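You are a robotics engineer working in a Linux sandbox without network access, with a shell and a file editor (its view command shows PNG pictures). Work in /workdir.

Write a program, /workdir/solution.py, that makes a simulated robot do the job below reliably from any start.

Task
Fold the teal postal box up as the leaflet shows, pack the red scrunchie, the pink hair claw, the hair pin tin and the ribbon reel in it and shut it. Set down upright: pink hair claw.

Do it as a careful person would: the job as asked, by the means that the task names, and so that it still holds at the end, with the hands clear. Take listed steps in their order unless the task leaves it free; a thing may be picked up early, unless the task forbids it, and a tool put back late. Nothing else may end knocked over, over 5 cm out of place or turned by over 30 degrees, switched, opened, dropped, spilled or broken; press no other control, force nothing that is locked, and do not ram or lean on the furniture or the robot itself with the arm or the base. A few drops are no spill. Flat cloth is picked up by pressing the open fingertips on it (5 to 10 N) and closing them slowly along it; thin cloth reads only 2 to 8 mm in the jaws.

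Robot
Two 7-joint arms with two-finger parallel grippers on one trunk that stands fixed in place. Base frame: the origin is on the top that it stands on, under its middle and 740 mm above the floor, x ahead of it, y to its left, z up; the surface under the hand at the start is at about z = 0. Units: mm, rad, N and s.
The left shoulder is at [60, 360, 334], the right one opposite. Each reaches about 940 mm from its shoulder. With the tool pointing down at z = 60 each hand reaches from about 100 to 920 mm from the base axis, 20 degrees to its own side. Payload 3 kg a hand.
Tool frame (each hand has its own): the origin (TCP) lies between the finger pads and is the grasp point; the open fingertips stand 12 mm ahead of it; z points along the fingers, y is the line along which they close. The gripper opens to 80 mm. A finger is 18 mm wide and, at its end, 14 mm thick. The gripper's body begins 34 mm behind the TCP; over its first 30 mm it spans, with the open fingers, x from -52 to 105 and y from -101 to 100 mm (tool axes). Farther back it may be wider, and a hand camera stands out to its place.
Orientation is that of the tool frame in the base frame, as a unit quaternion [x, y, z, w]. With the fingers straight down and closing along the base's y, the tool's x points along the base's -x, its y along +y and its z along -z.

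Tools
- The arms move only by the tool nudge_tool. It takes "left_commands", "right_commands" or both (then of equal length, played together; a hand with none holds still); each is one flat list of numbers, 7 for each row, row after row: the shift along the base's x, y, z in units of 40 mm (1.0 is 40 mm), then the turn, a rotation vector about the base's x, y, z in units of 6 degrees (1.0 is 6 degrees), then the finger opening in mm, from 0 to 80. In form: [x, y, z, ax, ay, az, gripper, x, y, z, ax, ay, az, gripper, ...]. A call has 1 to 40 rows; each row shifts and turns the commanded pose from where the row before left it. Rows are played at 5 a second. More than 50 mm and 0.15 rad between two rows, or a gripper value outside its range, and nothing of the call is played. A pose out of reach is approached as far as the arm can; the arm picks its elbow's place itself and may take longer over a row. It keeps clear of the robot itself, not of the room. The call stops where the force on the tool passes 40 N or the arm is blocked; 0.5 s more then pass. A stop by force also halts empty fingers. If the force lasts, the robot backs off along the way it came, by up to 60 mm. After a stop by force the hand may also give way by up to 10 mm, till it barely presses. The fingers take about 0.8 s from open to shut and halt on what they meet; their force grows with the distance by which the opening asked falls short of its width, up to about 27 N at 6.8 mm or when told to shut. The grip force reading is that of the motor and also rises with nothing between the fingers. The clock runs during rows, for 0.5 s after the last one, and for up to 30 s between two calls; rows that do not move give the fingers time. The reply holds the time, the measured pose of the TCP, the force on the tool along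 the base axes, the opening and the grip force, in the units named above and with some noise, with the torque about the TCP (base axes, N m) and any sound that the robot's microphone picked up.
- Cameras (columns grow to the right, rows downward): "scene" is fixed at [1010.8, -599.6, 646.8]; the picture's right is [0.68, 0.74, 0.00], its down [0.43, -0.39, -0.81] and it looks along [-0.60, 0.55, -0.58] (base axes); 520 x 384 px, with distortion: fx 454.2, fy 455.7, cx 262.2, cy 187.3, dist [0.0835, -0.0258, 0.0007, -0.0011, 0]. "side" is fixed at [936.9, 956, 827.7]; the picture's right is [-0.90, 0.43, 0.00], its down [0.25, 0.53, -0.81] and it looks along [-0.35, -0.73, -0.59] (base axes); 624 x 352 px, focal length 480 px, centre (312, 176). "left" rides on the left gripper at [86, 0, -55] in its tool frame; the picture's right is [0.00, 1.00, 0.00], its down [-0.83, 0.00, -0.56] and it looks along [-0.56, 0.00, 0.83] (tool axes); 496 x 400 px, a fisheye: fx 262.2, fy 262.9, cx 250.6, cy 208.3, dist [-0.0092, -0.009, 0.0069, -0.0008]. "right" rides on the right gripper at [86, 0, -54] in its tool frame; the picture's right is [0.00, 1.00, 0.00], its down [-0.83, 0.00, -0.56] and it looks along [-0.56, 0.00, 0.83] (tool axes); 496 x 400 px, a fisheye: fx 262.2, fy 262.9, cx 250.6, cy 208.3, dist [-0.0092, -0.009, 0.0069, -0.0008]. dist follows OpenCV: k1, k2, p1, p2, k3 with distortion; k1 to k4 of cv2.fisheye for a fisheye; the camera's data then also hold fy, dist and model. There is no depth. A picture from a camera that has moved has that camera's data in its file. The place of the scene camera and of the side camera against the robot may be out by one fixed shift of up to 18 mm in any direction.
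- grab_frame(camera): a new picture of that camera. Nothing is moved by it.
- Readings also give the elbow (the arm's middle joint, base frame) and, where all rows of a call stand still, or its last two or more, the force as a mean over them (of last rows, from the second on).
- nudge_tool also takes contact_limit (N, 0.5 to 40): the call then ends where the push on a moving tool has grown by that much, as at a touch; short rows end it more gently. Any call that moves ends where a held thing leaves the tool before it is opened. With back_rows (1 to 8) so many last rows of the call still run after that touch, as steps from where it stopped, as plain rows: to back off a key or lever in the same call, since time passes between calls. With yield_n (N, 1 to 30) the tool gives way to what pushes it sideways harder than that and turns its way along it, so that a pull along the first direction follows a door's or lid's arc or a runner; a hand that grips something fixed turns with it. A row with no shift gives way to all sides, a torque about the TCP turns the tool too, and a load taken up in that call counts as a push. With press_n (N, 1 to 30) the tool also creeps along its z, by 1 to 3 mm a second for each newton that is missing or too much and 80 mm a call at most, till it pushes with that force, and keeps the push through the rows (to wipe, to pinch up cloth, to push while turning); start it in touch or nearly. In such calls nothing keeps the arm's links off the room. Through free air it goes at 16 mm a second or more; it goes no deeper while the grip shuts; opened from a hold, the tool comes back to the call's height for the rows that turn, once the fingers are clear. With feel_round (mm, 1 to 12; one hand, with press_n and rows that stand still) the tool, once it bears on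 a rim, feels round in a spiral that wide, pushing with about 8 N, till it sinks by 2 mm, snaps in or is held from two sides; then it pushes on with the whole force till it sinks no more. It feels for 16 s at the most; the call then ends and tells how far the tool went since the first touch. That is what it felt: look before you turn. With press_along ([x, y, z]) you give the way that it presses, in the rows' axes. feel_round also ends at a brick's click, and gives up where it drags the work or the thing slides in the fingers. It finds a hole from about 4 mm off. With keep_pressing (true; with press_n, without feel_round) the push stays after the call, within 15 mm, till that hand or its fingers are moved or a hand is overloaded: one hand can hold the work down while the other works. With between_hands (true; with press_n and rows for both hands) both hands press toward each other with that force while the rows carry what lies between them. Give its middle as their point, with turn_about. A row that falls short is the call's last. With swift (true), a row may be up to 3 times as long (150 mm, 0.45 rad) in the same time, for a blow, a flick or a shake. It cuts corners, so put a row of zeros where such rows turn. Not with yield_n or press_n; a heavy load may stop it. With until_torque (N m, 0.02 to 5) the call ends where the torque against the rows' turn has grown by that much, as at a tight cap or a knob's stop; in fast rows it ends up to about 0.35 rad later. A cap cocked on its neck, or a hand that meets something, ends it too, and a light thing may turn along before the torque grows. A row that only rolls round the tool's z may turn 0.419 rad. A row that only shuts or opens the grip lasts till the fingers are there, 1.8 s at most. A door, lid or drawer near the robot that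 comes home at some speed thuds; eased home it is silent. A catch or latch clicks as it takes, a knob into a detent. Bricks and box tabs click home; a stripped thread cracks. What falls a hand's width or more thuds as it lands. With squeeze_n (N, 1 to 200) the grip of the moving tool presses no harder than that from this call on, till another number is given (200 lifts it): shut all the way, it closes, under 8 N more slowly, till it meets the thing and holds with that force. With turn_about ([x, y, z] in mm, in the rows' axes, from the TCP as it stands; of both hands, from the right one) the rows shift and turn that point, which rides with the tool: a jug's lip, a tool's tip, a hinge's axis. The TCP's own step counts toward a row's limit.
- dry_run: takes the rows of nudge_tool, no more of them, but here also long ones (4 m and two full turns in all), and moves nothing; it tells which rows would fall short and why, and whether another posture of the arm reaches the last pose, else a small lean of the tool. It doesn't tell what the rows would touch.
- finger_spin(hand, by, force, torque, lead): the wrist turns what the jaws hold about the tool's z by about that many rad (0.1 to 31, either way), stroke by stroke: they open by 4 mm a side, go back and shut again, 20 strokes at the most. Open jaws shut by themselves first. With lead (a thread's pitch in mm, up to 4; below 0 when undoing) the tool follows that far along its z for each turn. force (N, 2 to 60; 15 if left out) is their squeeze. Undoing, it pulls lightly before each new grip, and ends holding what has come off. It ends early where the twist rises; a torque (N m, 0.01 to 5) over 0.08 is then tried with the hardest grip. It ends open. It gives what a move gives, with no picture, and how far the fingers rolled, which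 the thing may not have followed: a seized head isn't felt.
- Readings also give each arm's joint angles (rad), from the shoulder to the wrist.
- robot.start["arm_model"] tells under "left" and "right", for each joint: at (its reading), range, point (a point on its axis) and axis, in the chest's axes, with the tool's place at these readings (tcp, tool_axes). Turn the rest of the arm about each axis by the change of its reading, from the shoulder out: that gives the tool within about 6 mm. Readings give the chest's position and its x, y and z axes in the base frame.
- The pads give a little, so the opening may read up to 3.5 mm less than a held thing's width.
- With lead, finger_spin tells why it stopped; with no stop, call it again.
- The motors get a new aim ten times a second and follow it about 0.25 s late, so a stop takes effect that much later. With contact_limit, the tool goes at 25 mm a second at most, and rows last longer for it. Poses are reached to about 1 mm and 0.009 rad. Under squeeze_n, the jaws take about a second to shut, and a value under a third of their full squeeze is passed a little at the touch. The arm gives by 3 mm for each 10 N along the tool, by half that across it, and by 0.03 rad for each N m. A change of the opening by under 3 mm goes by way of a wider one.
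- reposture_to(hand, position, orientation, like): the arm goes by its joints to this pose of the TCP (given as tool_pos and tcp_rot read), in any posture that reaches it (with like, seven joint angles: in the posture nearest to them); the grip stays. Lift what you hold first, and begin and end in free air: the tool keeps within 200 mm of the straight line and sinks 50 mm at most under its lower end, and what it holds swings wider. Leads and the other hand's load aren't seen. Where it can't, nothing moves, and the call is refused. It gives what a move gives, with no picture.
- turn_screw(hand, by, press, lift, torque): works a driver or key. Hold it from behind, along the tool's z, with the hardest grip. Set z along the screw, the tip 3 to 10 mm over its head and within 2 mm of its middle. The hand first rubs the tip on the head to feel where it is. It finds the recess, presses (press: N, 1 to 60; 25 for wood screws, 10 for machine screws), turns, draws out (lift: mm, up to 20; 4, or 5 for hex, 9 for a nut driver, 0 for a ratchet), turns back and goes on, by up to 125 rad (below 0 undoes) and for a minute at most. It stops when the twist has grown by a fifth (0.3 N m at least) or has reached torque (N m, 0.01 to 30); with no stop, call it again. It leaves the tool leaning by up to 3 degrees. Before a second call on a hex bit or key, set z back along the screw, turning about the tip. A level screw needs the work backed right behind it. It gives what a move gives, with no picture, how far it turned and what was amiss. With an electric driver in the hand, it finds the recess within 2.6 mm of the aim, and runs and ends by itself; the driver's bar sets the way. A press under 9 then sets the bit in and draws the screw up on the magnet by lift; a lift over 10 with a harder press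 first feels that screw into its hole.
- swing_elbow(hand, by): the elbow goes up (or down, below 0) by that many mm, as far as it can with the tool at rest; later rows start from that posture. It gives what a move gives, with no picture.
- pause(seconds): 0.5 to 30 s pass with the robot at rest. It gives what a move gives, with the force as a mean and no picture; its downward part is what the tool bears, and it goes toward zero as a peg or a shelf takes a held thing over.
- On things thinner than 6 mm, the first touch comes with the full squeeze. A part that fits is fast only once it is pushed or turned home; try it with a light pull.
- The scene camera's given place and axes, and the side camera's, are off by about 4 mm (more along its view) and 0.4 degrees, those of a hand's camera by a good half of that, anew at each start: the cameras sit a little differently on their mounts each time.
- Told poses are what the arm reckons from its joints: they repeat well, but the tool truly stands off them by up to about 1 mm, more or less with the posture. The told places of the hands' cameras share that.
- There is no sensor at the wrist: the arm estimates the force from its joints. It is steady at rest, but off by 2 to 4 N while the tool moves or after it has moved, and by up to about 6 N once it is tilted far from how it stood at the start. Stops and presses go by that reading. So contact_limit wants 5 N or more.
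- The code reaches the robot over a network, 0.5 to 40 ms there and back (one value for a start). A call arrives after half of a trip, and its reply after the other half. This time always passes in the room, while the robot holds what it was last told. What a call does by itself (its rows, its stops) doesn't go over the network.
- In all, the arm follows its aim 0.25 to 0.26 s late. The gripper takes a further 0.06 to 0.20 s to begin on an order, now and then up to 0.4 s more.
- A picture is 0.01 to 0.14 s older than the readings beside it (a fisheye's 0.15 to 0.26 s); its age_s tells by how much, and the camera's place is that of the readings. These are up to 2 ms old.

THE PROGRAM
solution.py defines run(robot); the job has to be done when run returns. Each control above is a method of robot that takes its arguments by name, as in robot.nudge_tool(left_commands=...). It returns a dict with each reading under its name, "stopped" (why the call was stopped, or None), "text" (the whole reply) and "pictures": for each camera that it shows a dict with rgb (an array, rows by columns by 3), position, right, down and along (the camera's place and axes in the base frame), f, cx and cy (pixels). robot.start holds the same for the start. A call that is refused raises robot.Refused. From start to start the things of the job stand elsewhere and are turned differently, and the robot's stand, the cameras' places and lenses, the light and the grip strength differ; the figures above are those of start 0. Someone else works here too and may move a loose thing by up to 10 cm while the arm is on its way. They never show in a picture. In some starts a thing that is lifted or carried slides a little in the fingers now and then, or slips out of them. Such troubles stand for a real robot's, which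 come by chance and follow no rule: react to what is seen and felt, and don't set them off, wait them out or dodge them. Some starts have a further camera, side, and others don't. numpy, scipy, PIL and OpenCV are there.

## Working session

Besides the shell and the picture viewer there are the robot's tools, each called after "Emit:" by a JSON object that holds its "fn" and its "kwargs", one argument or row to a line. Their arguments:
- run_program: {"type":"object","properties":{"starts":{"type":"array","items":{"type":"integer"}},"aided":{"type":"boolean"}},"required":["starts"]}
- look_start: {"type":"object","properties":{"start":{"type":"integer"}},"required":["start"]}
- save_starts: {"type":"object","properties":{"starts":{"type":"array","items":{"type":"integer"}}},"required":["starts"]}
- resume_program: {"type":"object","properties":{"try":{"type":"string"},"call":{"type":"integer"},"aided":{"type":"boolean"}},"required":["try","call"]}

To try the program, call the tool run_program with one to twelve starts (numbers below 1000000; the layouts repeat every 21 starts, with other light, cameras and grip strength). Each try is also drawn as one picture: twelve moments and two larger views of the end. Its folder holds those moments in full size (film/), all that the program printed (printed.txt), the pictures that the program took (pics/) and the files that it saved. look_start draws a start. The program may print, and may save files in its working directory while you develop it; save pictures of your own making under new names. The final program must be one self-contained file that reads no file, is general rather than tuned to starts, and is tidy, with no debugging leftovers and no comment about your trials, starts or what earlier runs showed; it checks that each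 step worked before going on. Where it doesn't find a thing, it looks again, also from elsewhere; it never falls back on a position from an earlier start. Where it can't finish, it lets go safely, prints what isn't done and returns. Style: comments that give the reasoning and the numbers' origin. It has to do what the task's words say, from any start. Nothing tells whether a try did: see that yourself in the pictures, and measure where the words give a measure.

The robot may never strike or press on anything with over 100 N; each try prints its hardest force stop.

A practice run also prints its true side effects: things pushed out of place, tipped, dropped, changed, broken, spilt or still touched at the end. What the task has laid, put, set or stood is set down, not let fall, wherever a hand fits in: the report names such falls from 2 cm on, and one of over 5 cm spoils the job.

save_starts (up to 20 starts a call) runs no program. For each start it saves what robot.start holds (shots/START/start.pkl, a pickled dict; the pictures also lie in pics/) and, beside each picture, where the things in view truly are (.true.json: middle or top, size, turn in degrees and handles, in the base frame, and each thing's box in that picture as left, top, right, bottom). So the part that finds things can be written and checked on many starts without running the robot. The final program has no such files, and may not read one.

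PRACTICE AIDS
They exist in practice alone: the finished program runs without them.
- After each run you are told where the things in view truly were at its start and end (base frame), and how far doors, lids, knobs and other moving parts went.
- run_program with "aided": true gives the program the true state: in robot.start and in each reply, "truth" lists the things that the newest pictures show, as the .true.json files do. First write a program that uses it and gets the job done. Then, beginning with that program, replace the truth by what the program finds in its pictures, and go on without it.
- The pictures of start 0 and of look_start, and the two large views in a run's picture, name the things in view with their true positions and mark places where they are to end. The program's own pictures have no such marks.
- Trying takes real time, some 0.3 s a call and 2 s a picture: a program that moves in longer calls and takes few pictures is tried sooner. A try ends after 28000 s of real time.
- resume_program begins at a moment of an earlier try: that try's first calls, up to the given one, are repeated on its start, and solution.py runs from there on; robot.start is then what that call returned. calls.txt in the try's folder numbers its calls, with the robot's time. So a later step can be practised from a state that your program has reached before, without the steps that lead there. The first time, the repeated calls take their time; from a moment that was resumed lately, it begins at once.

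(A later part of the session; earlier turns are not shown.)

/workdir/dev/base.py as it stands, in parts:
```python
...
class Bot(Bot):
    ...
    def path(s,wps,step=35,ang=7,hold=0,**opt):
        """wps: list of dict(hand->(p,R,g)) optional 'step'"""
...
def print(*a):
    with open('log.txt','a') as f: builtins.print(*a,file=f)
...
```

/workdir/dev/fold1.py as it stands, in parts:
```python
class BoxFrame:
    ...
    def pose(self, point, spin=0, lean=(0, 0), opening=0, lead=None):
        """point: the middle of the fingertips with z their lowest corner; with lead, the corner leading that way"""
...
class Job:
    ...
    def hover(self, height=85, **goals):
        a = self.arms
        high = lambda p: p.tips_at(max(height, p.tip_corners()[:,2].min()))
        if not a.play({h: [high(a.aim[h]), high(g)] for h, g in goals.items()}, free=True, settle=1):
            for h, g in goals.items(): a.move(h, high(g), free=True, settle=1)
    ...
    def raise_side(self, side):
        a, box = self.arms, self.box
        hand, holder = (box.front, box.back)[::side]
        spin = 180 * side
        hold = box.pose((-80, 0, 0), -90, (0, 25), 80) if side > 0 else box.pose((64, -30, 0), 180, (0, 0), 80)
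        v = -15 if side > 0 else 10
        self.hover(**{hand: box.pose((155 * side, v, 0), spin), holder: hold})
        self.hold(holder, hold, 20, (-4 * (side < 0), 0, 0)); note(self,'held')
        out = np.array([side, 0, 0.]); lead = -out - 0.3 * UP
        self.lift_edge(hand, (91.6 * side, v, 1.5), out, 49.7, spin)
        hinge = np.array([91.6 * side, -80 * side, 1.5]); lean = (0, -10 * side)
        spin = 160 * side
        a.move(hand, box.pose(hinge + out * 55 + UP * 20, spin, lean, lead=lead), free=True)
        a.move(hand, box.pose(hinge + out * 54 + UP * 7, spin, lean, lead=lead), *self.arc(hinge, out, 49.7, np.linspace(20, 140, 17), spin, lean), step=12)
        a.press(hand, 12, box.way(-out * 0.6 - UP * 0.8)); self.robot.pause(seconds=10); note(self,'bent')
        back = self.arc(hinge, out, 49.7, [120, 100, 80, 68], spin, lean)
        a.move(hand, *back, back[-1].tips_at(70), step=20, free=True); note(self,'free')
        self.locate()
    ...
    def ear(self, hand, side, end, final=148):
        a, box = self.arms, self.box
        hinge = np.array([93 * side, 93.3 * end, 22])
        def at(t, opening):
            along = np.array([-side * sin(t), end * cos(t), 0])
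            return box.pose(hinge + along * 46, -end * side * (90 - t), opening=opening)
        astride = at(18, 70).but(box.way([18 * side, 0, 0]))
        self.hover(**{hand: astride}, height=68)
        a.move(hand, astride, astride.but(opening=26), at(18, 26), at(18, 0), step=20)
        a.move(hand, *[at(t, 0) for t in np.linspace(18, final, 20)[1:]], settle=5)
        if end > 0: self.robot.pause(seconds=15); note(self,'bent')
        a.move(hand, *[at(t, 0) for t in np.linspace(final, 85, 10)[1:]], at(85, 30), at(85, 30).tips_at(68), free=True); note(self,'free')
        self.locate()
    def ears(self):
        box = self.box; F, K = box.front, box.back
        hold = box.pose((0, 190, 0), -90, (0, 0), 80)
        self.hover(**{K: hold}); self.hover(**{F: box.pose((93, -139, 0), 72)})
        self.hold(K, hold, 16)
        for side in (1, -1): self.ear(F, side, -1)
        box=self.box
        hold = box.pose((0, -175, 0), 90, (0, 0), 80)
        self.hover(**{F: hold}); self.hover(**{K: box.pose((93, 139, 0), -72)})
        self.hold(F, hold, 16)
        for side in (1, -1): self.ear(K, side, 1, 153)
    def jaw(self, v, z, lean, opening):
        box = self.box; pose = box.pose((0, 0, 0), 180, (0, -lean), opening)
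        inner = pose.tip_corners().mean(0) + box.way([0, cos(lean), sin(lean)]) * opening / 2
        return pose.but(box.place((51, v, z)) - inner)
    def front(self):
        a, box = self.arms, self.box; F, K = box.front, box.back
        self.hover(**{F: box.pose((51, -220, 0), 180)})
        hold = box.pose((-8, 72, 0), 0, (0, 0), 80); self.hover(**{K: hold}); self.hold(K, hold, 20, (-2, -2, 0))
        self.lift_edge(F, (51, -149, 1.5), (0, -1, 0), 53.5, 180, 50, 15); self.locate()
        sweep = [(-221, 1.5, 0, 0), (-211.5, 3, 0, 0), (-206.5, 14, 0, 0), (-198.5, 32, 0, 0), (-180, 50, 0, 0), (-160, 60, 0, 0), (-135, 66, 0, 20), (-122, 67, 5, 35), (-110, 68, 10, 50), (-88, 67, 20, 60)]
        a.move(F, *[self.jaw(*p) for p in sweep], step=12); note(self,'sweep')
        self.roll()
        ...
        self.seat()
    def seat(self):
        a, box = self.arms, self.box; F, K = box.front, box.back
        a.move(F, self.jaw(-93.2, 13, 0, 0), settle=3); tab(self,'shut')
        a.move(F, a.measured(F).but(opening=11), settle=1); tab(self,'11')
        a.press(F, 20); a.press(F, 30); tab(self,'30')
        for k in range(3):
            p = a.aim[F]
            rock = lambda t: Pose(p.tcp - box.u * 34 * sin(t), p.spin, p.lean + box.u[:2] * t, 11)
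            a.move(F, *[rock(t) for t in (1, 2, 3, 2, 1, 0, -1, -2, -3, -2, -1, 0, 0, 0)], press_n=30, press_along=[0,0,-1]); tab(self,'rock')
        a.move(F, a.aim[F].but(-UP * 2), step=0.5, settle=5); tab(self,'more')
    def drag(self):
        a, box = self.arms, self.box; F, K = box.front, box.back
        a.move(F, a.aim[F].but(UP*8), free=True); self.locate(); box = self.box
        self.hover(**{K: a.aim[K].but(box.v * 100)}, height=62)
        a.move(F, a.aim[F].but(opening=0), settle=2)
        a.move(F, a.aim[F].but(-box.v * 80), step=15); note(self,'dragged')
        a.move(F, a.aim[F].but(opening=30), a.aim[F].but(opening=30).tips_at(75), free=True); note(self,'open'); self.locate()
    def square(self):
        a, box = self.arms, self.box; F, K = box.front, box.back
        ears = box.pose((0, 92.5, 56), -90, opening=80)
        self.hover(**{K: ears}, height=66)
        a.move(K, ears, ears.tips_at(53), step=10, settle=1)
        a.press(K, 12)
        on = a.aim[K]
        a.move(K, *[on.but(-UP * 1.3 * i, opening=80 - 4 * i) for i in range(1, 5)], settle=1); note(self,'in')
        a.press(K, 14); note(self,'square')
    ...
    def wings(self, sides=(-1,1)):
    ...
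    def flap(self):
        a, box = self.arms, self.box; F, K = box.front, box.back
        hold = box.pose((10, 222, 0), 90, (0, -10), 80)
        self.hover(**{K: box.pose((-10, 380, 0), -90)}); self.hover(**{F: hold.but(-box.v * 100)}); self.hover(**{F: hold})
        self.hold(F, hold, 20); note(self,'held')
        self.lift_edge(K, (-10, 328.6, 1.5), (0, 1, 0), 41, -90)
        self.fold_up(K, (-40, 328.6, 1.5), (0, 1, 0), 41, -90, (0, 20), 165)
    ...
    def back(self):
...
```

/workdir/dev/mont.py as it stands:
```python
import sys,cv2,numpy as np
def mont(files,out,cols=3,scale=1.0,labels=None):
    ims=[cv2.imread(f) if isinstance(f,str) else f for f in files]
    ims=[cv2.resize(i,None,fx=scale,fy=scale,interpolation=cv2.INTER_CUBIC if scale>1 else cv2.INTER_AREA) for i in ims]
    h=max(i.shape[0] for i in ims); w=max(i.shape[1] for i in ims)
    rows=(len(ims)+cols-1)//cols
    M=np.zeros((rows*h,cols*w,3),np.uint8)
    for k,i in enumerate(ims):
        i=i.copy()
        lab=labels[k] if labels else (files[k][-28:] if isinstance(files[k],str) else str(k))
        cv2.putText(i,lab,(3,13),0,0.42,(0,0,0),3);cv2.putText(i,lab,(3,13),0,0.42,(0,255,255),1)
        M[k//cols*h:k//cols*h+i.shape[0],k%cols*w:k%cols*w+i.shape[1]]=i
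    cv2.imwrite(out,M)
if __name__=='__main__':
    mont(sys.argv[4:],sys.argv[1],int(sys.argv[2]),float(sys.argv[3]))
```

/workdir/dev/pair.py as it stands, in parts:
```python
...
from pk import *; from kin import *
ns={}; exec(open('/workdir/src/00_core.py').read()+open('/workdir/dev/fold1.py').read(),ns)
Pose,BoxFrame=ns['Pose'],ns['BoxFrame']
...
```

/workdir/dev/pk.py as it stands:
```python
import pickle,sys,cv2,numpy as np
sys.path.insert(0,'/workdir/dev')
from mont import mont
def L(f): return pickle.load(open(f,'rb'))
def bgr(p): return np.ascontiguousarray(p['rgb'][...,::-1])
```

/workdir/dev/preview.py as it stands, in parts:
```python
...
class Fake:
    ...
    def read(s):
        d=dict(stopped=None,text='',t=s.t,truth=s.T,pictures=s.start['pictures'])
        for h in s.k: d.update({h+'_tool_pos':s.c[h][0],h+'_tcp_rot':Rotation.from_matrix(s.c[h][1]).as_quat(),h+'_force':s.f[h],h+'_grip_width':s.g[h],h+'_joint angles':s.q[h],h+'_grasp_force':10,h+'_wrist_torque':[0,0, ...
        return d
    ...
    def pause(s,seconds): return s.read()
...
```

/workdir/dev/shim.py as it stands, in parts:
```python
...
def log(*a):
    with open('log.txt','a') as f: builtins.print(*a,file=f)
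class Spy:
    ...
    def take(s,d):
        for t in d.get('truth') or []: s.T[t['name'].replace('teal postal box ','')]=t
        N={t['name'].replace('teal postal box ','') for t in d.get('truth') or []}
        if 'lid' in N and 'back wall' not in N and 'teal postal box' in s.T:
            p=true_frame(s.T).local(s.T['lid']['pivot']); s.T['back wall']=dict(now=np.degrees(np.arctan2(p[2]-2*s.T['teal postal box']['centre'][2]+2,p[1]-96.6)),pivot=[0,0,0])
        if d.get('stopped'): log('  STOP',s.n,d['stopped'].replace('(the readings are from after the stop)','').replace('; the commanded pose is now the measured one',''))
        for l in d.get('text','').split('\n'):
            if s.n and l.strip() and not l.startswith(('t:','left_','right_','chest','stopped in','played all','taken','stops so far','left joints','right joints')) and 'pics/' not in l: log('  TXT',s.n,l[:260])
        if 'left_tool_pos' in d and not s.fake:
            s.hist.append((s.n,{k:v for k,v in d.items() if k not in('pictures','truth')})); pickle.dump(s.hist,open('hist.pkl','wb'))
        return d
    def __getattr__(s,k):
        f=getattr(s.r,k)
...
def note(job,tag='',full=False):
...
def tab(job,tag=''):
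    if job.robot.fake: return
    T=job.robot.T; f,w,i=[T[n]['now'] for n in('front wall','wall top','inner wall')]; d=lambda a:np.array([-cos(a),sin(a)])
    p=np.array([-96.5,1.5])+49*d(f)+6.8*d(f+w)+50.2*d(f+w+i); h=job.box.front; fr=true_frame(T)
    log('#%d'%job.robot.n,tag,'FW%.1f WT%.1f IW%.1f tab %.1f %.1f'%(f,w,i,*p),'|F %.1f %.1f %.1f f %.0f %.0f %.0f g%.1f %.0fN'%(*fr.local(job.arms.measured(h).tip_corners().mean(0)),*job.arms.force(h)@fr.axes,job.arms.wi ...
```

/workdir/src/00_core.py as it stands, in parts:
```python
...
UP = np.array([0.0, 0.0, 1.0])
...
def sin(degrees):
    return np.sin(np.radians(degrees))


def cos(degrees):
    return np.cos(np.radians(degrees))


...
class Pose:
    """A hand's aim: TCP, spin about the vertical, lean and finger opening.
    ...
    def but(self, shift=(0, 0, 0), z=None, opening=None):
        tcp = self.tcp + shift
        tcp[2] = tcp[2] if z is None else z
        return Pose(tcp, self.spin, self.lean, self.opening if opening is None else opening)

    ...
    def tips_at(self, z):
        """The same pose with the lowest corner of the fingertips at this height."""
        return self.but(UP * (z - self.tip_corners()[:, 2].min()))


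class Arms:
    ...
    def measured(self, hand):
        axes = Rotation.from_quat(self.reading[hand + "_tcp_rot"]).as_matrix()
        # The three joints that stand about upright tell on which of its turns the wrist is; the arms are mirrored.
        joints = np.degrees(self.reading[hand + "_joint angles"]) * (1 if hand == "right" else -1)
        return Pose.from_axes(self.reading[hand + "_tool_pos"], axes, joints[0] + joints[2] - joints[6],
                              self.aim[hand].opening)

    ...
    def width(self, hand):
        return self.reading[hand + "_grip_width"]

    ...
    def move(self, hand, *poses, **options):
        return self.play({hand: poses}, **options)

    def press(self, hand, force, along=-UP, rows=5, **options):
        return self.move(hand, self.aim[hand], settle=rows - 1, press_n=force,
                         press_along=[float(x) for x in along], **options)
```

Emit:
{"fn": "resume_program", "kwargs": {
  "try": "054_start4",
  "call": 107,
  "aided": true
}}

```text
start 4: the program ran to its end; ended at 295 s after 8 calls; force stops 0; side effects: post box front is still touched; post box inner is still touched; post box roll is still touched; post box right side is still touched; post box left side is still touched; picture: runs/055_start4/film.png
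truly, at the start (base frame, mm): teal postal box middle [526.0, 61.0, 2.0], turned 5.0 degrees; red scrunchie middle [495.0, -223.0, 14.0], its own corners [[517.0, -240.0, 14.0], [516.0, -204.0, 13.0], [472.0, -204.0, 13.0], [471.0, -238.0, 14.0]], 73% lying open; teal postal box inside top [526.0, 63.0, 3.0], turned 5.0 degrees; pink hair claw middle [491.0, -305.0, 19.0], turned 87.0 degrees; hair pin tin middle [401.0, -301.0, 14.0], turned 87.0 degrees; ribbon reel middle [405.0, -219.0, 15.0], turned 87.0 degrees; teal postal box right side middle [642.0, 71.0, 2.0], turned to 0.0 degrees (shut 90.0, open 0.0); teal postal box right back ear middle [632.0, 191.0, 2.0], turned to 0.0 degrees (shut 90.0, open 0.0); teal postal box back wall middle [516.0, 182.0, 2.0], turned to -0.0 degrees (shut 90.0, open 0.0); teal postal box right front ear middle [652.0, -51.0, 2.0], turned to -0.0 degrees (shut 90.0, open 0.0); teal postal box front wall middle [536.0, -60.0, 2.0], turned to -0.0 degrees (shut 90.0, open 0.0); order tray middle [448.0, -262.0, 6.0], turned 87.0 degrees; teal postal box right lid wing middle [612.0, 310.0, 2.0], turned to 0.0 degrees (shut 90.0, open 0.0); teal postal box wall top middle [539.0, -87.0, 2.0], turned to -0.0 degrees (shut 90.0, open 0.0); teal postal box left side middle [411.0, 52.0, 2.0], turned to 0.0 degrees (shut 90.0, open 0.0); teal postal box lid middle [507.0, 298.0, 2.0], turned to 0.0 degrees (shut 90.0, open 0.0)
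truly, at the end (base frame, mm): teal postal box middle [529.0, 60.0, 1.0], turned 4.0 degrees; red scrunchie middle [495.0, -223.0, 14.0], its own corners [[517.0, -240.0, 14.0], [516.0, -204.0, 13.0], [472.0, -204.0, 13.0], [471.0, -238.0, 14.0]], 73% lying open; teal postal box inside top [529.0, 62.0, 3.0], turned 4.0 degrees; pink hair claw middle [491.0, -305.0, 19.0], turned 87.0 degrees; hair pin tin middle [401.0, -301.0, 14.0], turned 87.0 degrees; ribbon reel middle [405.0, -219.0, 15.0], turned 87.0 degrees; teal postal box right front ear middle [598.0, -29.0, 27.0], turned to 89.6 degrees (shut 90.0, open 0.0); teal postal box back wall middle [521.0, 182.0, 2.0], turned to 0.1 degrees (shut 90.0, open 0.0); teal postal box front wall middle [535.0, -36.0, 26.0], turned to 89.7 degrees (shut 90.0, open 0.0); teal postal box inner wall middle [535.0, -28.0, 29.0], turned to 106.3 degrees (shut 90.0, open 0.0); teal postal box wall top middle [535.0, -33.0, 52.0], turned to 70.0 degrees (shut 90.0, open 0.0); teal postal box right back ear middle [587.0, 161.0, 27.0], turned to 83.8 degrees (shut 90.0, open 0.0); teal postal box left back ear middle [458.0, 152.0, 27.0], turned to 85.2 degrees (shut 90.0, open 0.0); teal postal box right side middle [621.0, 67.0, 26.0], turned to 88.3 degrees (shut 90.0, open 0.0); teal postal box left front ear middle [472.0, -37.0, 27.0], turned to 89.6 degrees (shut 90.0, open 0.0); teal postal box left side middle [437.0, 54.0, 26.0], turned to 88.3 degrees (shut 90.0, open 0.0)
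truly, parts that move: teal postal box right side turns from 90 (shut) to 0 (open) degrees: 0 at the start, 0 to 137.4 on the way, 88.3 at the end; teal postal box right back ear turns from 90 (shut) to 0 (open) degrees: 0 at the start, -6 to 147.2 on the way, 83.8 at the end; teal postal box back wall turns from 90 (shut) to 0 (open) degrees: -0 at the start, -0.8 to 0.4 on the way, 0.1 at the end; teal postal box right front ear turns from 90 (shut) to 0 (open) degrees: -0 at the start, -6 to 146.3 on the way, 89.6 at the end; teal postal box front wall turns from 90 (shut) to 0 (open) degrees: -0 at the start, -1.8 to 90.6 on the way, 89.7 at the end; teal postal box right lid wing turns from 90 (shut) to 0 (open) degrees: 0 at the start, 0 to 0.3 on the way, 0.3 at the end; teal postal box wall top turns from 90 (shut) to 0 (open) degrees: -0 at the start, -0.3 to 70 on the way, 70 at the end; teal postal box left side turns from 90 (shut) to 0 (open) degrees: 0 at the start, 0 to 137 on the way, 88.3 at the end
```

```bash
cd /workdir && dev/log | cut -c1-170
```

```text
#1 shut FW90.6 WT58.1 IW121.2 tab -90.1 3.8 |F 52.1 -93.4 12.3 f 0 3 10 g8.7 23N
#2 11 FW90.5 WT54.3 IW121.1 tab -86.9 4.3 |F 50.6 -91.8 9.5 f -1 7 6 g11.8 3N
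#4 30 FW90.2 WT59.7 IW116.2 tab -87.0 3.8 |F 51.2 -92.0 8.9 f -11 2 29 g12.0 4N
#5 rock FW90.0 WT69.4 IW106.6 tab -86.6 2.8 |F 52.0 -91.9 8.0 f -7 0 29 g12.5 4N
#6 rock FW89.9 WT69.6 IW106.5 tab -86.7 2.8 |F 52.3 -91.9 8.0 f -8 -1 30 g12.3 5N
#7 rock FW89.7 WT69.9 IW106.3 tab -86.8 2.8 |F 52.3 -92.0 8.0 f -7 -2 31 g12.3 4N
#8 more FW89.7 WT70.0 IW106.3 tab -86.9 2.8 |F 52.4 -92.1 8.0 f -9 -3 35 g12.3 4N
```

```bash
cd /workdir && python3 - <<'E'
s=open('dev/fold1.py').read()
s=s.replace("a.move(F, a.measured(F).but(opening=11), settle=1); tab(self,'11')","a.move(F, a.measured(F), settle=1, squeeze_n=12); tab(self,'light')")
s=s.replace("p.lean + box.u[:2] * t, 11)","p.lean + box.u[:2] * t, 0)")
s=s.replace("settle=5); tab(self,'more')","settle=5); tab(self,'more')\n        a.move(F, a.aim[F].but(opening=16), settle=3); tab(self,'open')\n        a.move(F, a.aim[F].but(UP*15), settle=3, step=3); tab(self,'up')")
open('dev/fold1.py','w').write(s)
E
dev/mk <<'E'
    job.robot.strict=False
    job.seat()
E
```

```text
(no output)
```

Emit:
{"fn": "resume_program", "kwargs": {
  "try": "054_start4",
  "call": 107,
  "aided": true
}}

```text
start 4: the program ran to its end; ended at 298 s after 10 calls; force stops 0; side effects: post box roll is still touched; post box right side is still touched; post box left side is still touched; picture: runs/056_start4/film.png
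truly, at the start (base frame, mm): teal postal box middle [526.0, 61.0, 2.0], turned 5.0 degrees; red scrunchie middle [495.0, -223.0, 14.0], its own corners [[517.0, -240.0, 14.0], [516.0, -204.0, 13.0], [472.0, -204.0, 13.0], [471.0, -238.0, 14.0]], 73% lying open; teal postal box inside top [526.0, 63.0, 3.0], turned 5.0 degrees; pink hair claw middle [491.0, -305.0, 19.0], turned 87.0 degrees; hair pin tin middle [401.0, -301.0, 14.0], turned 87.0 degrees; ribbon reel middle [405.0, -219.0, 15.0], turned 87.0 degrees; teal postal box right side middle [642.0, 71.0, 2.0], turned to 0.0 degrees (shut 90.0, open 0.0); teal postal box right back ear middle [632.0, 191.0, 2.0], turned to 0.0 degrees (shut 90.0, open 0.0); teal postal box back wall middle [516.0, 182.0, 2.0], turned to -0.0 degrees (shut 90.0, open 0.0); teal postal box right front ear middle [652.0, -51.0, 2.0], turned to -0.0 degrees (shut 90.0, open 0.0); teal postal box front wall middle [536.0, -60.0, 2.0], turned to -0.0 degrees (shut 90.0, open 0.0); order tray middle [448.0, -262.0, 6.0], turned 87.0 degrees; teal postal box right lid wing middle [612.0, 310.0, 2.0], turned to 0.0 degrees (shut 90.0, open 0.0); teal postal box wall top middle [539.0, -87.0, 2.0], turned to -0.0 degrees (shut 90.0, open 0.0); teal postal box left side middle [411.0, 52.0, 2.0], turned to 0.0 degrees (shut 90.0, open 0.0); teal postal box lid middle [507.0, 298.0, 2.0], turned to 0.0 degrees (shut 90.0, open 0.0)
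truly, at the end (base frame, mm): teal postal box middle [528.0, 60.0, 2.0], turned 3.0 degrees; red scrunchie middle [495.0, -223.0, 14.0], its own corners [[517.0, -240.0, 14.0], [516.0, -204.0, 13.0], [472.0, -204.0, 13.0], [471.0, -238.0, 14.0]], 73% lying open; teal postal box inside top [528.0, 62.0, 3.0], turned 3.0 degrees; pink hair claw middle [491.0, -305.0, 19.0], turned 87.0 degrees; hair pin tin middle [401.0, -301.0, 14.0], turned 87.0 degrees; ribbon reel middle [405.0, -219.0, 15.0], turned 87.0 degrees; teal postal box right front ear middle [596.0, -29.0, 27.0], turned to 89.6 degrees (shut 90.0, open 0.0); teal postal box back wall middle [521.0, 181.0, 2.0], turned to 0.1 degrees (shut 90.0, open 0.0); teal postal box front wall middle [534.0, -36.0, 26.0], turned to 89.5 degrees (shut 90.0, open 0.0); teal postal box inner wall middle [533.0, -29.0, 28.0], turned to 99.1 degrees (shut 90.0, open 0.0); teal postal box wall top middle [534.0, -33.0, 51.0], turned to 79.9 degrees (shut 90.0, open 0.0); teal postal box right back ear middle [587.0, 160.0, 27.0], turned to 83.8 degrees (shut 90.0, open 0.0); teal postal box left back ear middle [458.0, 152.0, 27.0], turned to 85.2 degrees (shut 90.0, open 0.0); teal postal box right side middle [620.0, 66.0, 26.0], turned to 88.8 degrees (shut 90.0, open 0.0); teal postal box left side middle [436.0, 55.0, 26.0], turned to 88.8 degrees (shut 90.0, open 0.0); teal postal box lid middle [514.0, 297.0, 2.0], turned to -0.1 degrees (shut 90.0, open 0.0)
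truly, parts that move: teal postal box right side turns from 90 (shut) to 0 (open) degrees: 0 at the start, 0 to 88.8 on the way, 88.8 at the end; teal postal box right back ear turns from 90 (shut) to 0 (open) degrees: 0 at the start, 0 to 83.9 on the way, 83.8 at the end; teal postal box back wall turns from 90 (shut) to 0 (open) degrees: -0 at the start, -0 to 0.1 on the way, 0.1 at the end; teal postal box right front ear turns from 90 (shut) to 0 (open) degrees: -0 at the start, -0 to 90 on the way, 89.6 at the end; teal postal box front wall turns from 90 (shut) to 0 (open) degrees: -0 at the start, -0 to 90.6 on the way, 89.5 at the end; teal postal box right lid wing turns from 90 (shut) to 0 (open) degrees: 0 at the start, 0 to 0 on the way, 0 at the end; teal postal box wall top turns from 90 (shut) to 0 (open) degrees: -0 at the start, -0 to 79.9 on the way, 79.9 at the end; teal postal box left side turns from 90 (shut) to 0 (open) degrees: 0 at the start, 0 to 88.8 on the way, 88.8 at the end
```

```bash
cd /workdir && dev/log | cut -c1-170
```

```text
#1 shut FW90.6 WT56.1 IW122.7 tab -89.8 4.0 |F 52.1 -93.3 12.0 f -2 1 8 g8.9 22N
#2 light FW90.5 WT58.5 IW120.8 tab -90.1 3.8 |F 52.1 -93.4 11.7 f -3 4 10 g8.9 12N
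#4 30 FW90.5 WT60.8 IW118.7 tab -90.1 3.6 |F 52.5 -93.4 8.9 f -9 0 30 g9.1 12N
#5 rock FW90.3 WT65.6 IW114.2 tab -90.1 3.1 |F 53.9 -93.4 8.6 f -4 -2 29 g9.1 13N
#6 rock FW90.1 WT71.9 IW108.3 tab -90.2 2.4 |F 55.2 -93.3 8.0 f -2 -2 30 g9.1 13N
#7 rock FW90.0 WT77.6 IW102.8 tab -90.2 1.8 |F 55.8 -93.1 7.4 f 1 0 29 g9.3 13N
#8 more FW90.0 WT78.9 IW101.5 tab -90.2 1.6 |F 55.7 -93.1 7.2 f 1 -1 33 g9.3 13N
#9 open FW89.6 WT75.5 IW103.4 tab -89.0 2.1 |F 55.5 -93.1 7.8 f -2 1 4 g16.3 0N
  TXT 10 heard: click, click
#10 up FW89.5 WT79.9 IW99.1 tab -88.9 1.6 |F 51.3 -94.2 7.1 f -3 1 1 g16.3 0N
```

```bash
cd /workdir && python3 - <<'E'
import sys; sys.path.insert(0,'dev')
from pk import *
d=L('runs/056_start4/hist.pkl')[-1][1]; print({k:v for k,v in d.items() if not k.startswith(('left','right','text'))})
s=open('dev/fold1.py').read()
old=s[s.index("    def seat"):s.index("    def square")]
s=s.replace(old,'''    def seat(self):
        a, box = self.arms, self.box; F, K = box.front, box.back
        a.move(F, self.jaw(-93.2, 13, 0, 0), settle=3); tab(self,'shut')
        a.move(F, a.measured(F), settle=1, squeeze_n=9); tab(self,'light')
        a.press(F, 20); a.press(F, 30); tab(self,'30')
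        clicks = 0
        for k in range(9):
            p = a.aim[F]; done = clicks >= 2
            rock = lambda t: Pose(p.tcp - box.u * 34 * sin(t), p.spin, p.lean + box.u[:2] * t, 0)
            a.move(F, *[rock(4 * sin(t)) for t in range(30, 361, 30)], settle=1, press_n=30, press_along=[0,0,-1]); tab(self,'rock')
            clicks += a.reading['text'].count('click')
            if done: break
        a.move(F, a.aim[F].but(UP * 8), a.aim[F].but(UP * 14, opening=16), a.aim[F].but(UP * 24, opening=16), squeeze_n=200, free=True, settle=1); tab(self,'up'); self.locate(); box = self.box
        self.hover(**{K: a.aim[K].but(box.v * 100)}, height=62)
        a.move(F, a.aim[F].but(opening=0), settle=2)
        a.move(F, a.aim[F].but(-box.v * 80), step=15); note(self,'dragged')
        a.move(F, a.aim[F].but(opening=30), a.aim[F].but(opening=30).tips_at(75), free=True); note(self,'open'); self.locate()
''')
old=s[s.index("        hinge = np.array([93 * side, 93.3"):s.index("        astride =")]
s=s.replace(old,'''        hinge = np.array([94 * side, 93.3 * end, 25])
        def at(t, opening):
            along = np.array([-side * sin(t), end * cos(t), 0])
            return box.pose(hinge + along * 47, -end * side * (90 - t), (side * np.interp(t, (90, 150), (0, 6)), 0), opening=opening)
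''').replace("self.ear(K, side, 1, 153)","self.ear(K, side, 1, 160)").replace("pause(seconds=15)","pause(seconds=10)")
open('dev/fold1.py','w').write(s)
E
dev/mk <<'E'
    job.ears(); job.front(); job.wings(); job.flap(); job.back()
E
```

```text
{'stopped': None, 't': 298.3, 'chest position': [0.0, -0.1, 334.1], 'chest axes': [[1.0, 0.0, 0.0003], [0.0, 1.0, 0.0001], [-0.0003, -0.0001, 1.0]], 'heard': 'click, click'}
```

Emit:
{"fn": "resume_program", "kwargs": {
  "try": "054_start4",
  "call": 46,
  "aided": true
}}

```text
start 4: the program ran to its end; ended at 562 s after 193 calls; force stops 0; side effects: order tray was pushed out of place; post box front is still touched; post box inner is still touched; picture: runs/057_start4/film.png
truly, at the start (base frame, mm): teal postal box middle [526.0, 61.0, 2.0], turned 5.0 degrees; red scrunchie middle [495.0, -223.0, 14.0], its own corners [[517.0, -240.0, 14.0], [516.0, -204.0, 13.0], [472.0, -204.0, 13.0], [471.0, -238.0, 14.0]], 73% lying open; teal postal box inside top [526.0, 63.0, 3.0], turned 5.0 degrees; pink hair claw middle [491.0, -305.0, 19.0], turned 87.0 degrees; hair pin tin middle [401.0, -301.0, 14.0], turned 87.0 degrees; ribbon reel middle [405.0, -219.0, 15.0], turned 87.0 degrees; teal postal box right side middle [642.0, 71.0, 2.0], turned to 0.0 degrees (shut 90.0, open 0.0); teal postal box right back ear middle [632.0, 191.0, 2.0], turned to 0.0 degrees (shut 90.0, open 0.0); teal postal box back wall middle [516.0, 182.0, 2.0], turned to -0.0 degrees (shut 90.0, open 0.0); teal postal box right front ear middle [652.0, -51.0, 2.0], turned to -0.0 degrees (shut 90.0, open 0.0); teal postal box front wall middle [536.0, -60.0, 2.0], turned to -0.0 degrees (shut 90.0, open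 0.0); order tray middle [448.0, -262.0, 6.0], turned 87.0 degrees; teal postal box right lid wing middle [612.0, 310.0, 2.0], turned to 0.0 degrees (shut 90.0, open 0.0); teal postal box wall top middle [539.0, -87.0, 2.0], turned to -0.0 degrees (shut 90.0, open 0.0); teal postal box left side middle [411.0, 52.0, 2.0], turned to 0.0 degrees (shut 90.0, open 0.0); teal postal box lid middle [507.0, 298.0, 2.0], turned to 0.0 degrees (shut 90.0, open 0.0)
truly, at the end (base frame, mm): teal postal box middle [483.0, 120.0, 2.0], turned -177.0 degrees; red scrunchie middle [222.0, -232.0, 13.0], its own corners [[246.0, -216.0, 14.0], [211.0, -206.0, 13.0], [198.0, -248.0, 13.0], [230.0, -258.0, 14.0]], 71% lying open; teal postal box inside top [483.0, 118.0, 4.0], turned -177.0 degrees; pink hair claw middle [250.0, -276.0, 19.0], turned 114.0 degrees; hair pin tin middle [216.0, -287.0, 14.0], turned 105.0 degrees; ribbon reel middle [203.0, -179.0, 15.0], turned 119.0 degrees; teal postal box wall top middle [478.0, 213.0, 52.0], turned to 86.3 degrees (shut 90.0, open 0.0); teal postal box inner wall middle [478.0, 210.0, 28.0], turned to 94.2 degrees (shut 90.0, open 0.0); teal postal box front wall middle [478.0, 217.0, 27.0], turned to 89.5 degrees (shut 90.0, open 0.0); teal postal box right front ear middle [417.0, 210.0, 27.0], turned to 89.6 degrees (shut 90.0, open 0.0); teal postal box left front ear middle [541.0, 217.0, 27.0], turned to 89.6 degrees (shut 90.0, open 0.0); teal postal box right side middle [392.0, 115.0, 28.0], turned to 91.5 degrees (shut 90.0, open 0.0); teal postal box left side middle [575.0, 125.0, 26.0], turned to 89.1 degrees (shut 90.0, open 0.0); teal postal box right back ear middle [425.0, 21.0, 26.0], turned to 84.9 degrees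 (shut 90.0, open 0.0); teal postal box left back ear middle [553.0, 28.0, 27.0], turned to 85.5 degrees (shut 90.0, open 0.0); teal postal box back wall middle [489.0, -1.0, 2.0], turned to 0.1 degrees (shut 90.0, open 0.0)
truly, parts that move: teal postal box right side turns from 90 (shut) to 0 (open) degrees: 0 at the start, 0 to 137.4 on the way, 91.5 at the end; teal postal box right back ear turns from 90 (shut) to 0 (open) degrees: 0 at the start, -6 to 149.8 on the way, 84.9 at the end; teal postal box back wall turns from 90 (shut) to 0 (open) degrees: -0 at the start, -2.5 to 5.3 on the way, 0.1 at the end; teal postal box right front ear turns from 90 (shut) to 0 (open) degrees: -0 at the start, -6 to 147.6 on the way, 89.6 at the end; teal postal box front wall turns from 90 (shut) to 0 (open) degrees: -0 at the start, -0.1 to 90.2 on the way, 89.5 at the end; teal postal box right lid wing turns from 90 (shut) to 0 (open) degrees: 0 at the start, 0 to 15.4 on the way, 4.8 at the end; teal postal box wall top turns from 90 (shut) to 0 (open) degrees: -0 at the start, -0.3 to 97.8 on the way, 86.3 at the end; teal postal box left side turns from 90 (shut) to 0 (open) degrees: 0 at the start, 0 to 137 on the way, 89.1 at the end
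```

```bash
cd /workdir && dev/log | grep -v -E ' (held|table|edge|touch|raised) ' | cut -c1-150
```

```text
#9 t124 free box 528 61 3.0 LS81 RS84 RFE79 |F 46 -98 68.2 f -0 -0 1 g30 |K 0 190 3.4 f -3 -0 14 g80
#13 t142 free box 527 61 2.9 LS83 LFE79 |F -47 -97 67.4 f -1 1 1 g30 |K 0 190 3.4 f -3 -0 12 g80
#23 t165 bent box 530 60 2.4 LS81 RS78 RBE150 |F -0 -175 3.4 f -2 -1 15 g80 |K 74 52 28.5 f -7 6 5 g6
#24 t181 free box 529 61 2.8 RS82 RBE86 |F -1 -174 3.5 f -1 -1 15 g80 |K 44 97 69.1 f -2 -0 -1 g30
#29 t197 bent box 526 61 3.2 LS78 LBE150 |F 0 -175 3.5 f -3 -0 16 g80 |K -73 51 27.9 f 3 6 0 g5
#30 t212 free box 527 61 3.0 LS82 LBE86 |F 0 -174 3.5 f -1 1 14 g80 |K -45 97 68.0 f -1 -0 0 g30
#41 t231 SLIP box 528 61 3.8  |F 48 -160 35.1 f -3 2 3 g0 |K -7 72 3.4 f -1 7 17 g80
#46 t240 lift box 528 62 4.1 WT34 IW23 |F 48 -191 43.4 f -1 -5 5 g0 |K -7 71 3.3 f -3 8 20 g80
#48 t245 sweep box 528 61 3.7 LS78 RS79 LFE86 RFE86 FW76 WT58 IW16 |F 51 -116 58.4 f -2 1 3 g60 |K -7 72 3.0 f -2 7 20 g80
#49 t248 up box 528 61 3.7 LS82 RS82 LFE99 RFE99 FW90 WT54 IW19 |F 51 -77 54.8 f -1 3 4 g54 |K -7 71 3.1 f -1 6 20 g80
#53 t256 in box 528 61 3.8 LS90 RS89 LFE90 RFE90 FW88 WT58 |F 51 -79 54.2 f -3 3 2 g54 |K 1 92 44.4 f -4 1 12 g67
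#54 t258 square box 528 61 3.7 LS92 RS92 LBE87 |F 51 -78 54.4 f -3 3 3 g54 |K 0 92 42.7 f -4 1 13 g63
#55 t260 roll box 528 61 3.7 RBE87 WT98 IW34 |F 52 -81 27.6 f -1 1 6 g38 |K 0 92 42.9 f -5 1 15 g64
#61 t268 roll box 528 60 3.6 LFE91 RFE91 FW90 IW61 |F 52 -86 18.0 f -1 5 9 g23 |K 1 76 4.3 f -3 1 16 g70
#62 shut FW88.8 WT95.6 IW64.0 tab -72.3 3.3 |F 51.3 -87.8 18.1 f -1 8 10 g21.3 20N
#63 light FW88.8 WT95.3 IW64.4 tab -72.3 3.3 |F 51.5 -87.6 18.4 f -0 0 -0 g21.5 10N
#65 30 FW88.8 WT92.0 IW69.1 tab -73.5 3.3 |F 53.9 -85.6 6.0 f -5 -2 27 g24.9 10N
#66 rock FW88.8 WT91.9 IW69.2 tab -73.5 3.3 |F 55.0 -85.5 6.2 f -6 1 27 g24.9 10N
#67 rock FW88.8 WT91.8 IW69.4 tab -73.6 3.2 |F 55.1 -85.5 6.1 f -6 -1 29 g24.9 10N
#68 rock FW88.8 WT91.7 IW69.5 tab -73.6 3.3 |F 55.2 -85.8 6.2 f -2 -1 27 g24.9 10N
#69 rock FW88.8 WT91.7 IW69.5 tab -73.6 3.3 |F 55.6 -85.8 6.3 f -1 -1 27 g24.9 10N
#70 rock FW88.8 WT91.6 IW69.6 tab -73.6 3.3 |F 55.6 -85.8 6.2 f -4 -1 30 g24.9 9N
#71 rock FW88.8 WT91.5 IW69.8 tab -73.6 3.3 |F 55.6 -85.8 6.3 f -0 -0 28 g24.9 9N
#72 rock FW88.8 WT91.4 IW69.9 tab -73.6 3.3 |F 55.8 -86.0 6.3 f -1 -1 30 g24.7 10N
#73 rock FW88.8 WT91.4 IW70.0 tab -73.7 3.2 |F 55.8 -86.0 6.3 f -0 -3 28 g24.7 10N
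#74 rock FW88.8 WT91.3 IW70.0 tab -73.6 3.3 |F 55.3 -86.1 6.2 f -1 -0 28 g24.7 10N
#75 up FW88.6 WT84.1 IW80.9 tab -76.8 3.2 |F 54.7 -87.2 13.4 f 2 0 -2 g20.9 15N
#78 t309 dragged box 529 -20 3.4 TILT2 LS91 RS89 LFE90 RFE90 FW89 WT82 IW84 BW-9 |F 55 -87 14.4 f -1 2 2 g20 |K 4 256 55.7 f -1 -1 -1 g70
#79 t310 open box 531 -27 3.4 TILT10 FW88 WT79 IW70 BW-51 LID2 |F 53 -80 76.3 f -1 -0 1 g30 |K 2 263 55.7 f 0 -1 -0 g70
  TXT 87 heard: click, click
#91 t338 lift box 482 117 3.2 TILT1 BW-1 |F 97 -103 3.7 f -0 1 16 g79 |K -55 -94 22.0 f -7 -0 4 g9
#97 t348 bent box 501 86 2.1 TILT16 WT87 IW93 BW5 |F 81 -138 4.1 f 13 -1 12 g79 |K -56 -93 16.6 f -30 5 19 g9
#98 t361 free box 476 82 3.5 TILT13 BW-2 |F 109 -138 3.7 f 6 1 14 g79 |K -54 -93 72.4 f -1 -1 -0 g9
  TXT 100 left hand out of reach, approached as far as the arm can: row 3 (row 3: the arm would meet the other arm; short by 4.0 mm and 0.07 rad)
  TXT 101 left hand out of reach, approached as far as the arm can: row 1 (row 1: the arm would meet the other arm; short by 7.0 mm and 0.122 rad)
  TXT 107 left hand out of reach, approached as far as the arm can: row 2 (row 2: the arm would meet the other arm; short by 4.0 mm and 0.07 rad)
  TXT 113 left hand out of reach, approached as far as the arm can: row 1 (row 1: the arm would meet the other arm; short by 7.0 mm and 0.0 rad)
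  STOP 114 stopped in row 1 (right hand): the arm was blocked (forearm on the other arm)
  TXT 114 the left forearm leant on something, up to 36 N
  STOP 115 stopped in row 1 (left hand): the arm was blocked (arm near the other arm)
  STOP 116 stopped in row 3 (left hand): the arm was blocked (arm near the other arm)
#116 t424 SLIP box 482 48 4.1 TILT1 RW10 |F 120 118 81.5 f -0 2 1 g0 |K -46 188 11.0 f -2 -1 4 g80
  TXT 117 left hand out of reach, approached as far as the arm can: row 1 (row 1: the arm would meet the other arm; short by 7.0 mm and 0.105 rad)
  TXT 118 left hand out of reach, approached as far as the arm can: row 1 (row 1: the arm would meet the other arm; short by 7.0 mm and 0.122 rad)
  STOP 119 stopped in row 1 (right hand): the arm was blocked (hand on something outside)
  TXT 119 the left forearm leant on something, up to 27 N
  STOP 120 stopped in row 2 (left hand): the arm was blocked (arm near the other arm)
  STOP 121 stopped in row 1 (left hand): the arm was blocked (arm near the other arm)
#121 t428 SLIP box 482 47 4.1 TILT1  |F 119 117 81.7 f -1 2 -0 g0 |K -46 188 12.2 f -0 -2 2 g80
  TXT 122 left hand out of reach, approached as far as the arm can: row 1 (row 1: the arm would meet the other arm; short by 7.0 mm and 0.105 rad)
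  TXT 123 left hand out of reach, approached as far as the arm can: row 1 (row 1: the arm would meet the other arm; short by 7.0 mm and 0.122 rad)
  STOP 124 stopped in row 2 (left hand): the arm was blocked (arm near the other arm)
  STOP 125 stopped in row 1 (right hand): the arm was blocked (hand on something outside)
  TXT 125 the left forearm leant on something, up to 23 N
  STOP 126 stopped in row 1 (left hand): the arm was blocked (arm near the other arm)
#126 t431 SLIP box 482 46 4.1 TILT2  |F 117 117 83.1 f 0 1 0 g0 |K -46 188 12.6 f -1 -2 4 g80
  TXT 127 left hand out of reach, approached as far as the arm can: row 1 (row 1: the arm would meet the other arm; short by 8.0 mm and 0.105 rad)
  TXT 128 left hand out of reach, approached as far as the arm can: row 1 (row 1: the arm would meet the other arm; short by 7.0 mm and 0.122 rad)
  TXT 129 left hand out of reach, approached as far as the arm can: row 1 (row 1: the arm would meet the robot's body; short by 0.0 mm and 0.0 rad)
  TXT 130 left hand out of reach, approached as far as the arm can: row 1 (row 1: the arm would meet the robot's body; short by 0.0 mm and 0.0 rad)
  TXT 131 left hand out of reach, approached as far as the arm can: row 1 (row 1: the arm would meet the robot's body; short by 5.0 mm and 0.0 rad)
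#131 t435 SLIP box 482 46 4.1 TILT2  |F 117 118 82.9 f -1 0 -0 g0 |K -46 188 12.6 f -2 -2 4 g80
  TXT 132 left hand out of reach, approached as far as the arm can: row 1 (row 1: the arm would meet the other arm; short by 9.0 mm and 0.122 rad)
  TXT 133 left hand out of reach, approached as far as the arm can: row 1 (row 1: the arm would meet the other arm; short by 13.0 mm and 0.122 rad)
  TXT 134 left hand out of reach, approached as far as the arm can: row 1 (row 1: the arm would meet the robot's body; short by 0.0 mm and 0.0 rad)
  TXT 135 left hand out of reach, approached as far as the arm can: row 1 (row 1: the arm would meet the robot's body; short by 5.0 mm and 0.0 rad)
  TXT 136 left hand out of reach, approached as far as the arm can: row 1 (row 1: the arm would meet the other arm; short by 11.0 mm and 0.105 rad)
#137 t439 bent box 482 46 4.1 TILT2  |F 118 118 82.9 f -2 -0 1 g0 |K -46 188 12.6 f -1 -2 4 g80
  TXT 138 left hand out of reach, approached as far as the arm can: row 1 (row 1: the arm would meet the other arm; short by 13.0 mm and 0.122 rad)
#138 t450 free box 482 46 4.1 TILT2  |F 118 118 82.9 f -2 -0 -0 g0 |K -46 188 12.6 f -1 -2 4 g80
  TXT 139 right hand out of reach, approached as far as the arm can: row 4 (row 4: the arm would meet the other arm; short by 25.0 mm and 0.0 rad)
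  TXT 140 right hand out of reach, approached as far as the arm can: row 1 (row 1: the arm would meet the other arm; short by 29.0 mm and 0.0 rad)
  TXT 141 right hand out of reach, approached as far as the arm can: row 1 (row 1: the arm would meet the other arm; short by 16.0 mm and 0.0 rad)
  TXT 142 right hand out of reach, approached as far as the arm can: row 1 (row 1: the arm would meet the other arm; short by 17.0 mm and 0.122 rad)
  TXT 143 left hand out of reach, approached as far as the arm can: row 15 (row 15: the arm would meet the other arm; short by 2.0 mm and 0.052 rad)
  TXT 144 left hand out of reach, approached as far as the arm can: row 1 (row 1: the arm would meet the other arm; short by 4.0 mm and 0.122 rad)
  TXT 145 left hand out of reach, approached as far as the arm can: row 2 (row 2: the arm would meet the other arm; short by 7.0 mm and 0.105 rad)
  TXT 146 left hand out of reach, approached as far as the arm can: row 1 (row 1: the arm would meet the other arm; short by 8.0 mm and 0.122 rad)
  TXT 147 left hand out of reach, approached as far as the arm can: row 1 (row 1: the arm would meet the other arm; short by 9.0 mm and 0.122 rad)
#155 t477 SLIP box 482 112 2.8 TILT1 BW1 |F 66 184 67.0 f -1 0 -1 g80 |K -7 357 18.7 f -1 -1 -0 g0
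#160 t486 SLIP box 482 112 2.8 TILT1  |F 66 184 67.0 f -0 2 0 g80 |K -7 353 18.0 f 0 -1 1 g0
#165 t495 SLIP box 482 120 2.8 TILT1  |F 66 192 67.0 f -0 2 -1 g80 |K -8 359 17.9 f 1 -2 0 g0
#170 t503 SLIP box 482 120 2.8 TILT1  |F 66 192 67.0 f -1 1 -0 g80 |K -8 359 18.1 f -2 -0 2 g0
#176 t514 bent box 482 120 2.8 TILT1  |F 66 192 66.8 f -1 1 -1 g80 |K -36 383 7.7 f -0 -2 1 g0
#177 t527 free box 482 120 2.8 TILT1  |F 66 192 66.8 f 0 1 -0 g80 |K -36 418 73.4 f -2 -3 1 g0
#179 t536 front box 482 120 2.8 TILT1 WT86 BW-1 |F -1 -93 28.4 f 0 2 1 g9 |K -36 417 73.1 f 1 -2 -0 g0
#181 t542 pinched box 483 120 3.0 BW0 |F -1 -93 28.5 f 1 1 -2 g9 |K -1 326 19.4 f -2 -2 1 g0
#182 t544 lift box 483 120 3.1  |F -1 -93 28.5 f -1 -0 0 g9 |K -3 314 78.9 f -3 -0 0 g0
#183 t545 lift box 483 120 3.1  |F -1 -93 28.5 f 1 2 -0 g9 |K -2 286 133.0 f -1 -1 0 g0
#184 t546 lift box 483 120 3.1  |F -1 -93 28.5 f 2 1 -2 g9 |K -2 255 169.3 f -4 -1 2 g0
#185 t549 free box 483 120 3.1  |F -1 -93 28.5 f 2 1 -2 g9 |K -2 216 201.4 f -3 -1 2 g50
#188 t556 push 30 box 483 120 3.1 IW94 |F -1 -93 28.4 f -1 0 -1 g9 |K -2 292 92.3 f -1 -2 2 g60
#189 t558 push 50 box 483 120 3.1  |F -1 -93 28.5 f -0 -0 -1 g9 |K -2 242 153.4 f -2 -2 -1 g60
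#190 t559 push 70 box 483 120 3.1  |F -1 -93 28.5 f 0 0 -0 g9 |K -2 177 192.2 f 1 -1 2 g60
#191 t560 push 90 box 483 120 3.0  |F -1 -93 28.5 f 1 1 0 g9 |K -2 105 205.2 f -2 -2 1 g60
#192 t562 push 110 box 483 120 3.0  |F -1 -93 28.5 f 0 0 0 g9 |K -1 34 193.1 f -2 -4 1 g60
```

```bash
cd /workdir && python3 - <<'E'
s=open('dev/fold1.py').read()
s=s.replace("""        a.move(F, self.jaw(-93.2, 13, 0, 0), settle=3); tab(self,'shut')
""","""        a.move(F, self.jaw(-93.2, 12, 0, 0).but(box.v * (a.width(F) - 9.5) / 2), settle=3); tab(self,'shut')
        for k in range(6):
            v = -93.2 + (a.width(F) - 9.5) / 2
            if a.width(F) < 10.5: break
            for t in (7, -2):
                a.move(F, self.jaw(v, 12, t / 2, 0), self.jaw(v, 12, t, 0)); tab(self,'nod')
        a.move(F, self.jaw(v, 12, 0, 0))
""")
s=s.replace("clicks += a.reading['text'].count('click')","clicks += a.reading.get('heard','').count('click')")
s=s.replace("""            if done: break
""","""            if done: break
        if not clicks: raise SystemExit
""")
open('dev/fold1.py','w').write(s)
s=open('dev/shim.py').read()
s=s.replace("            return d\n        return g","            s.bad=getattr(s,'bad',0)+('out of reach' in d.get('text','') or bool(d.get('stopped')))\n            if s.strict and (s.bad>4 or s.T.get('teal postal box',{}).get('tilt',0)>6): log('ABORT'); raise SystemExit\n            return d\n        return g")
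open('dev/shim.py','w').write(s)
E
dev/mk <<'E'
    a.aim[F]=a.aim[F].but(opening=21)
    job.seat()
E
```

```text
(no output)
```

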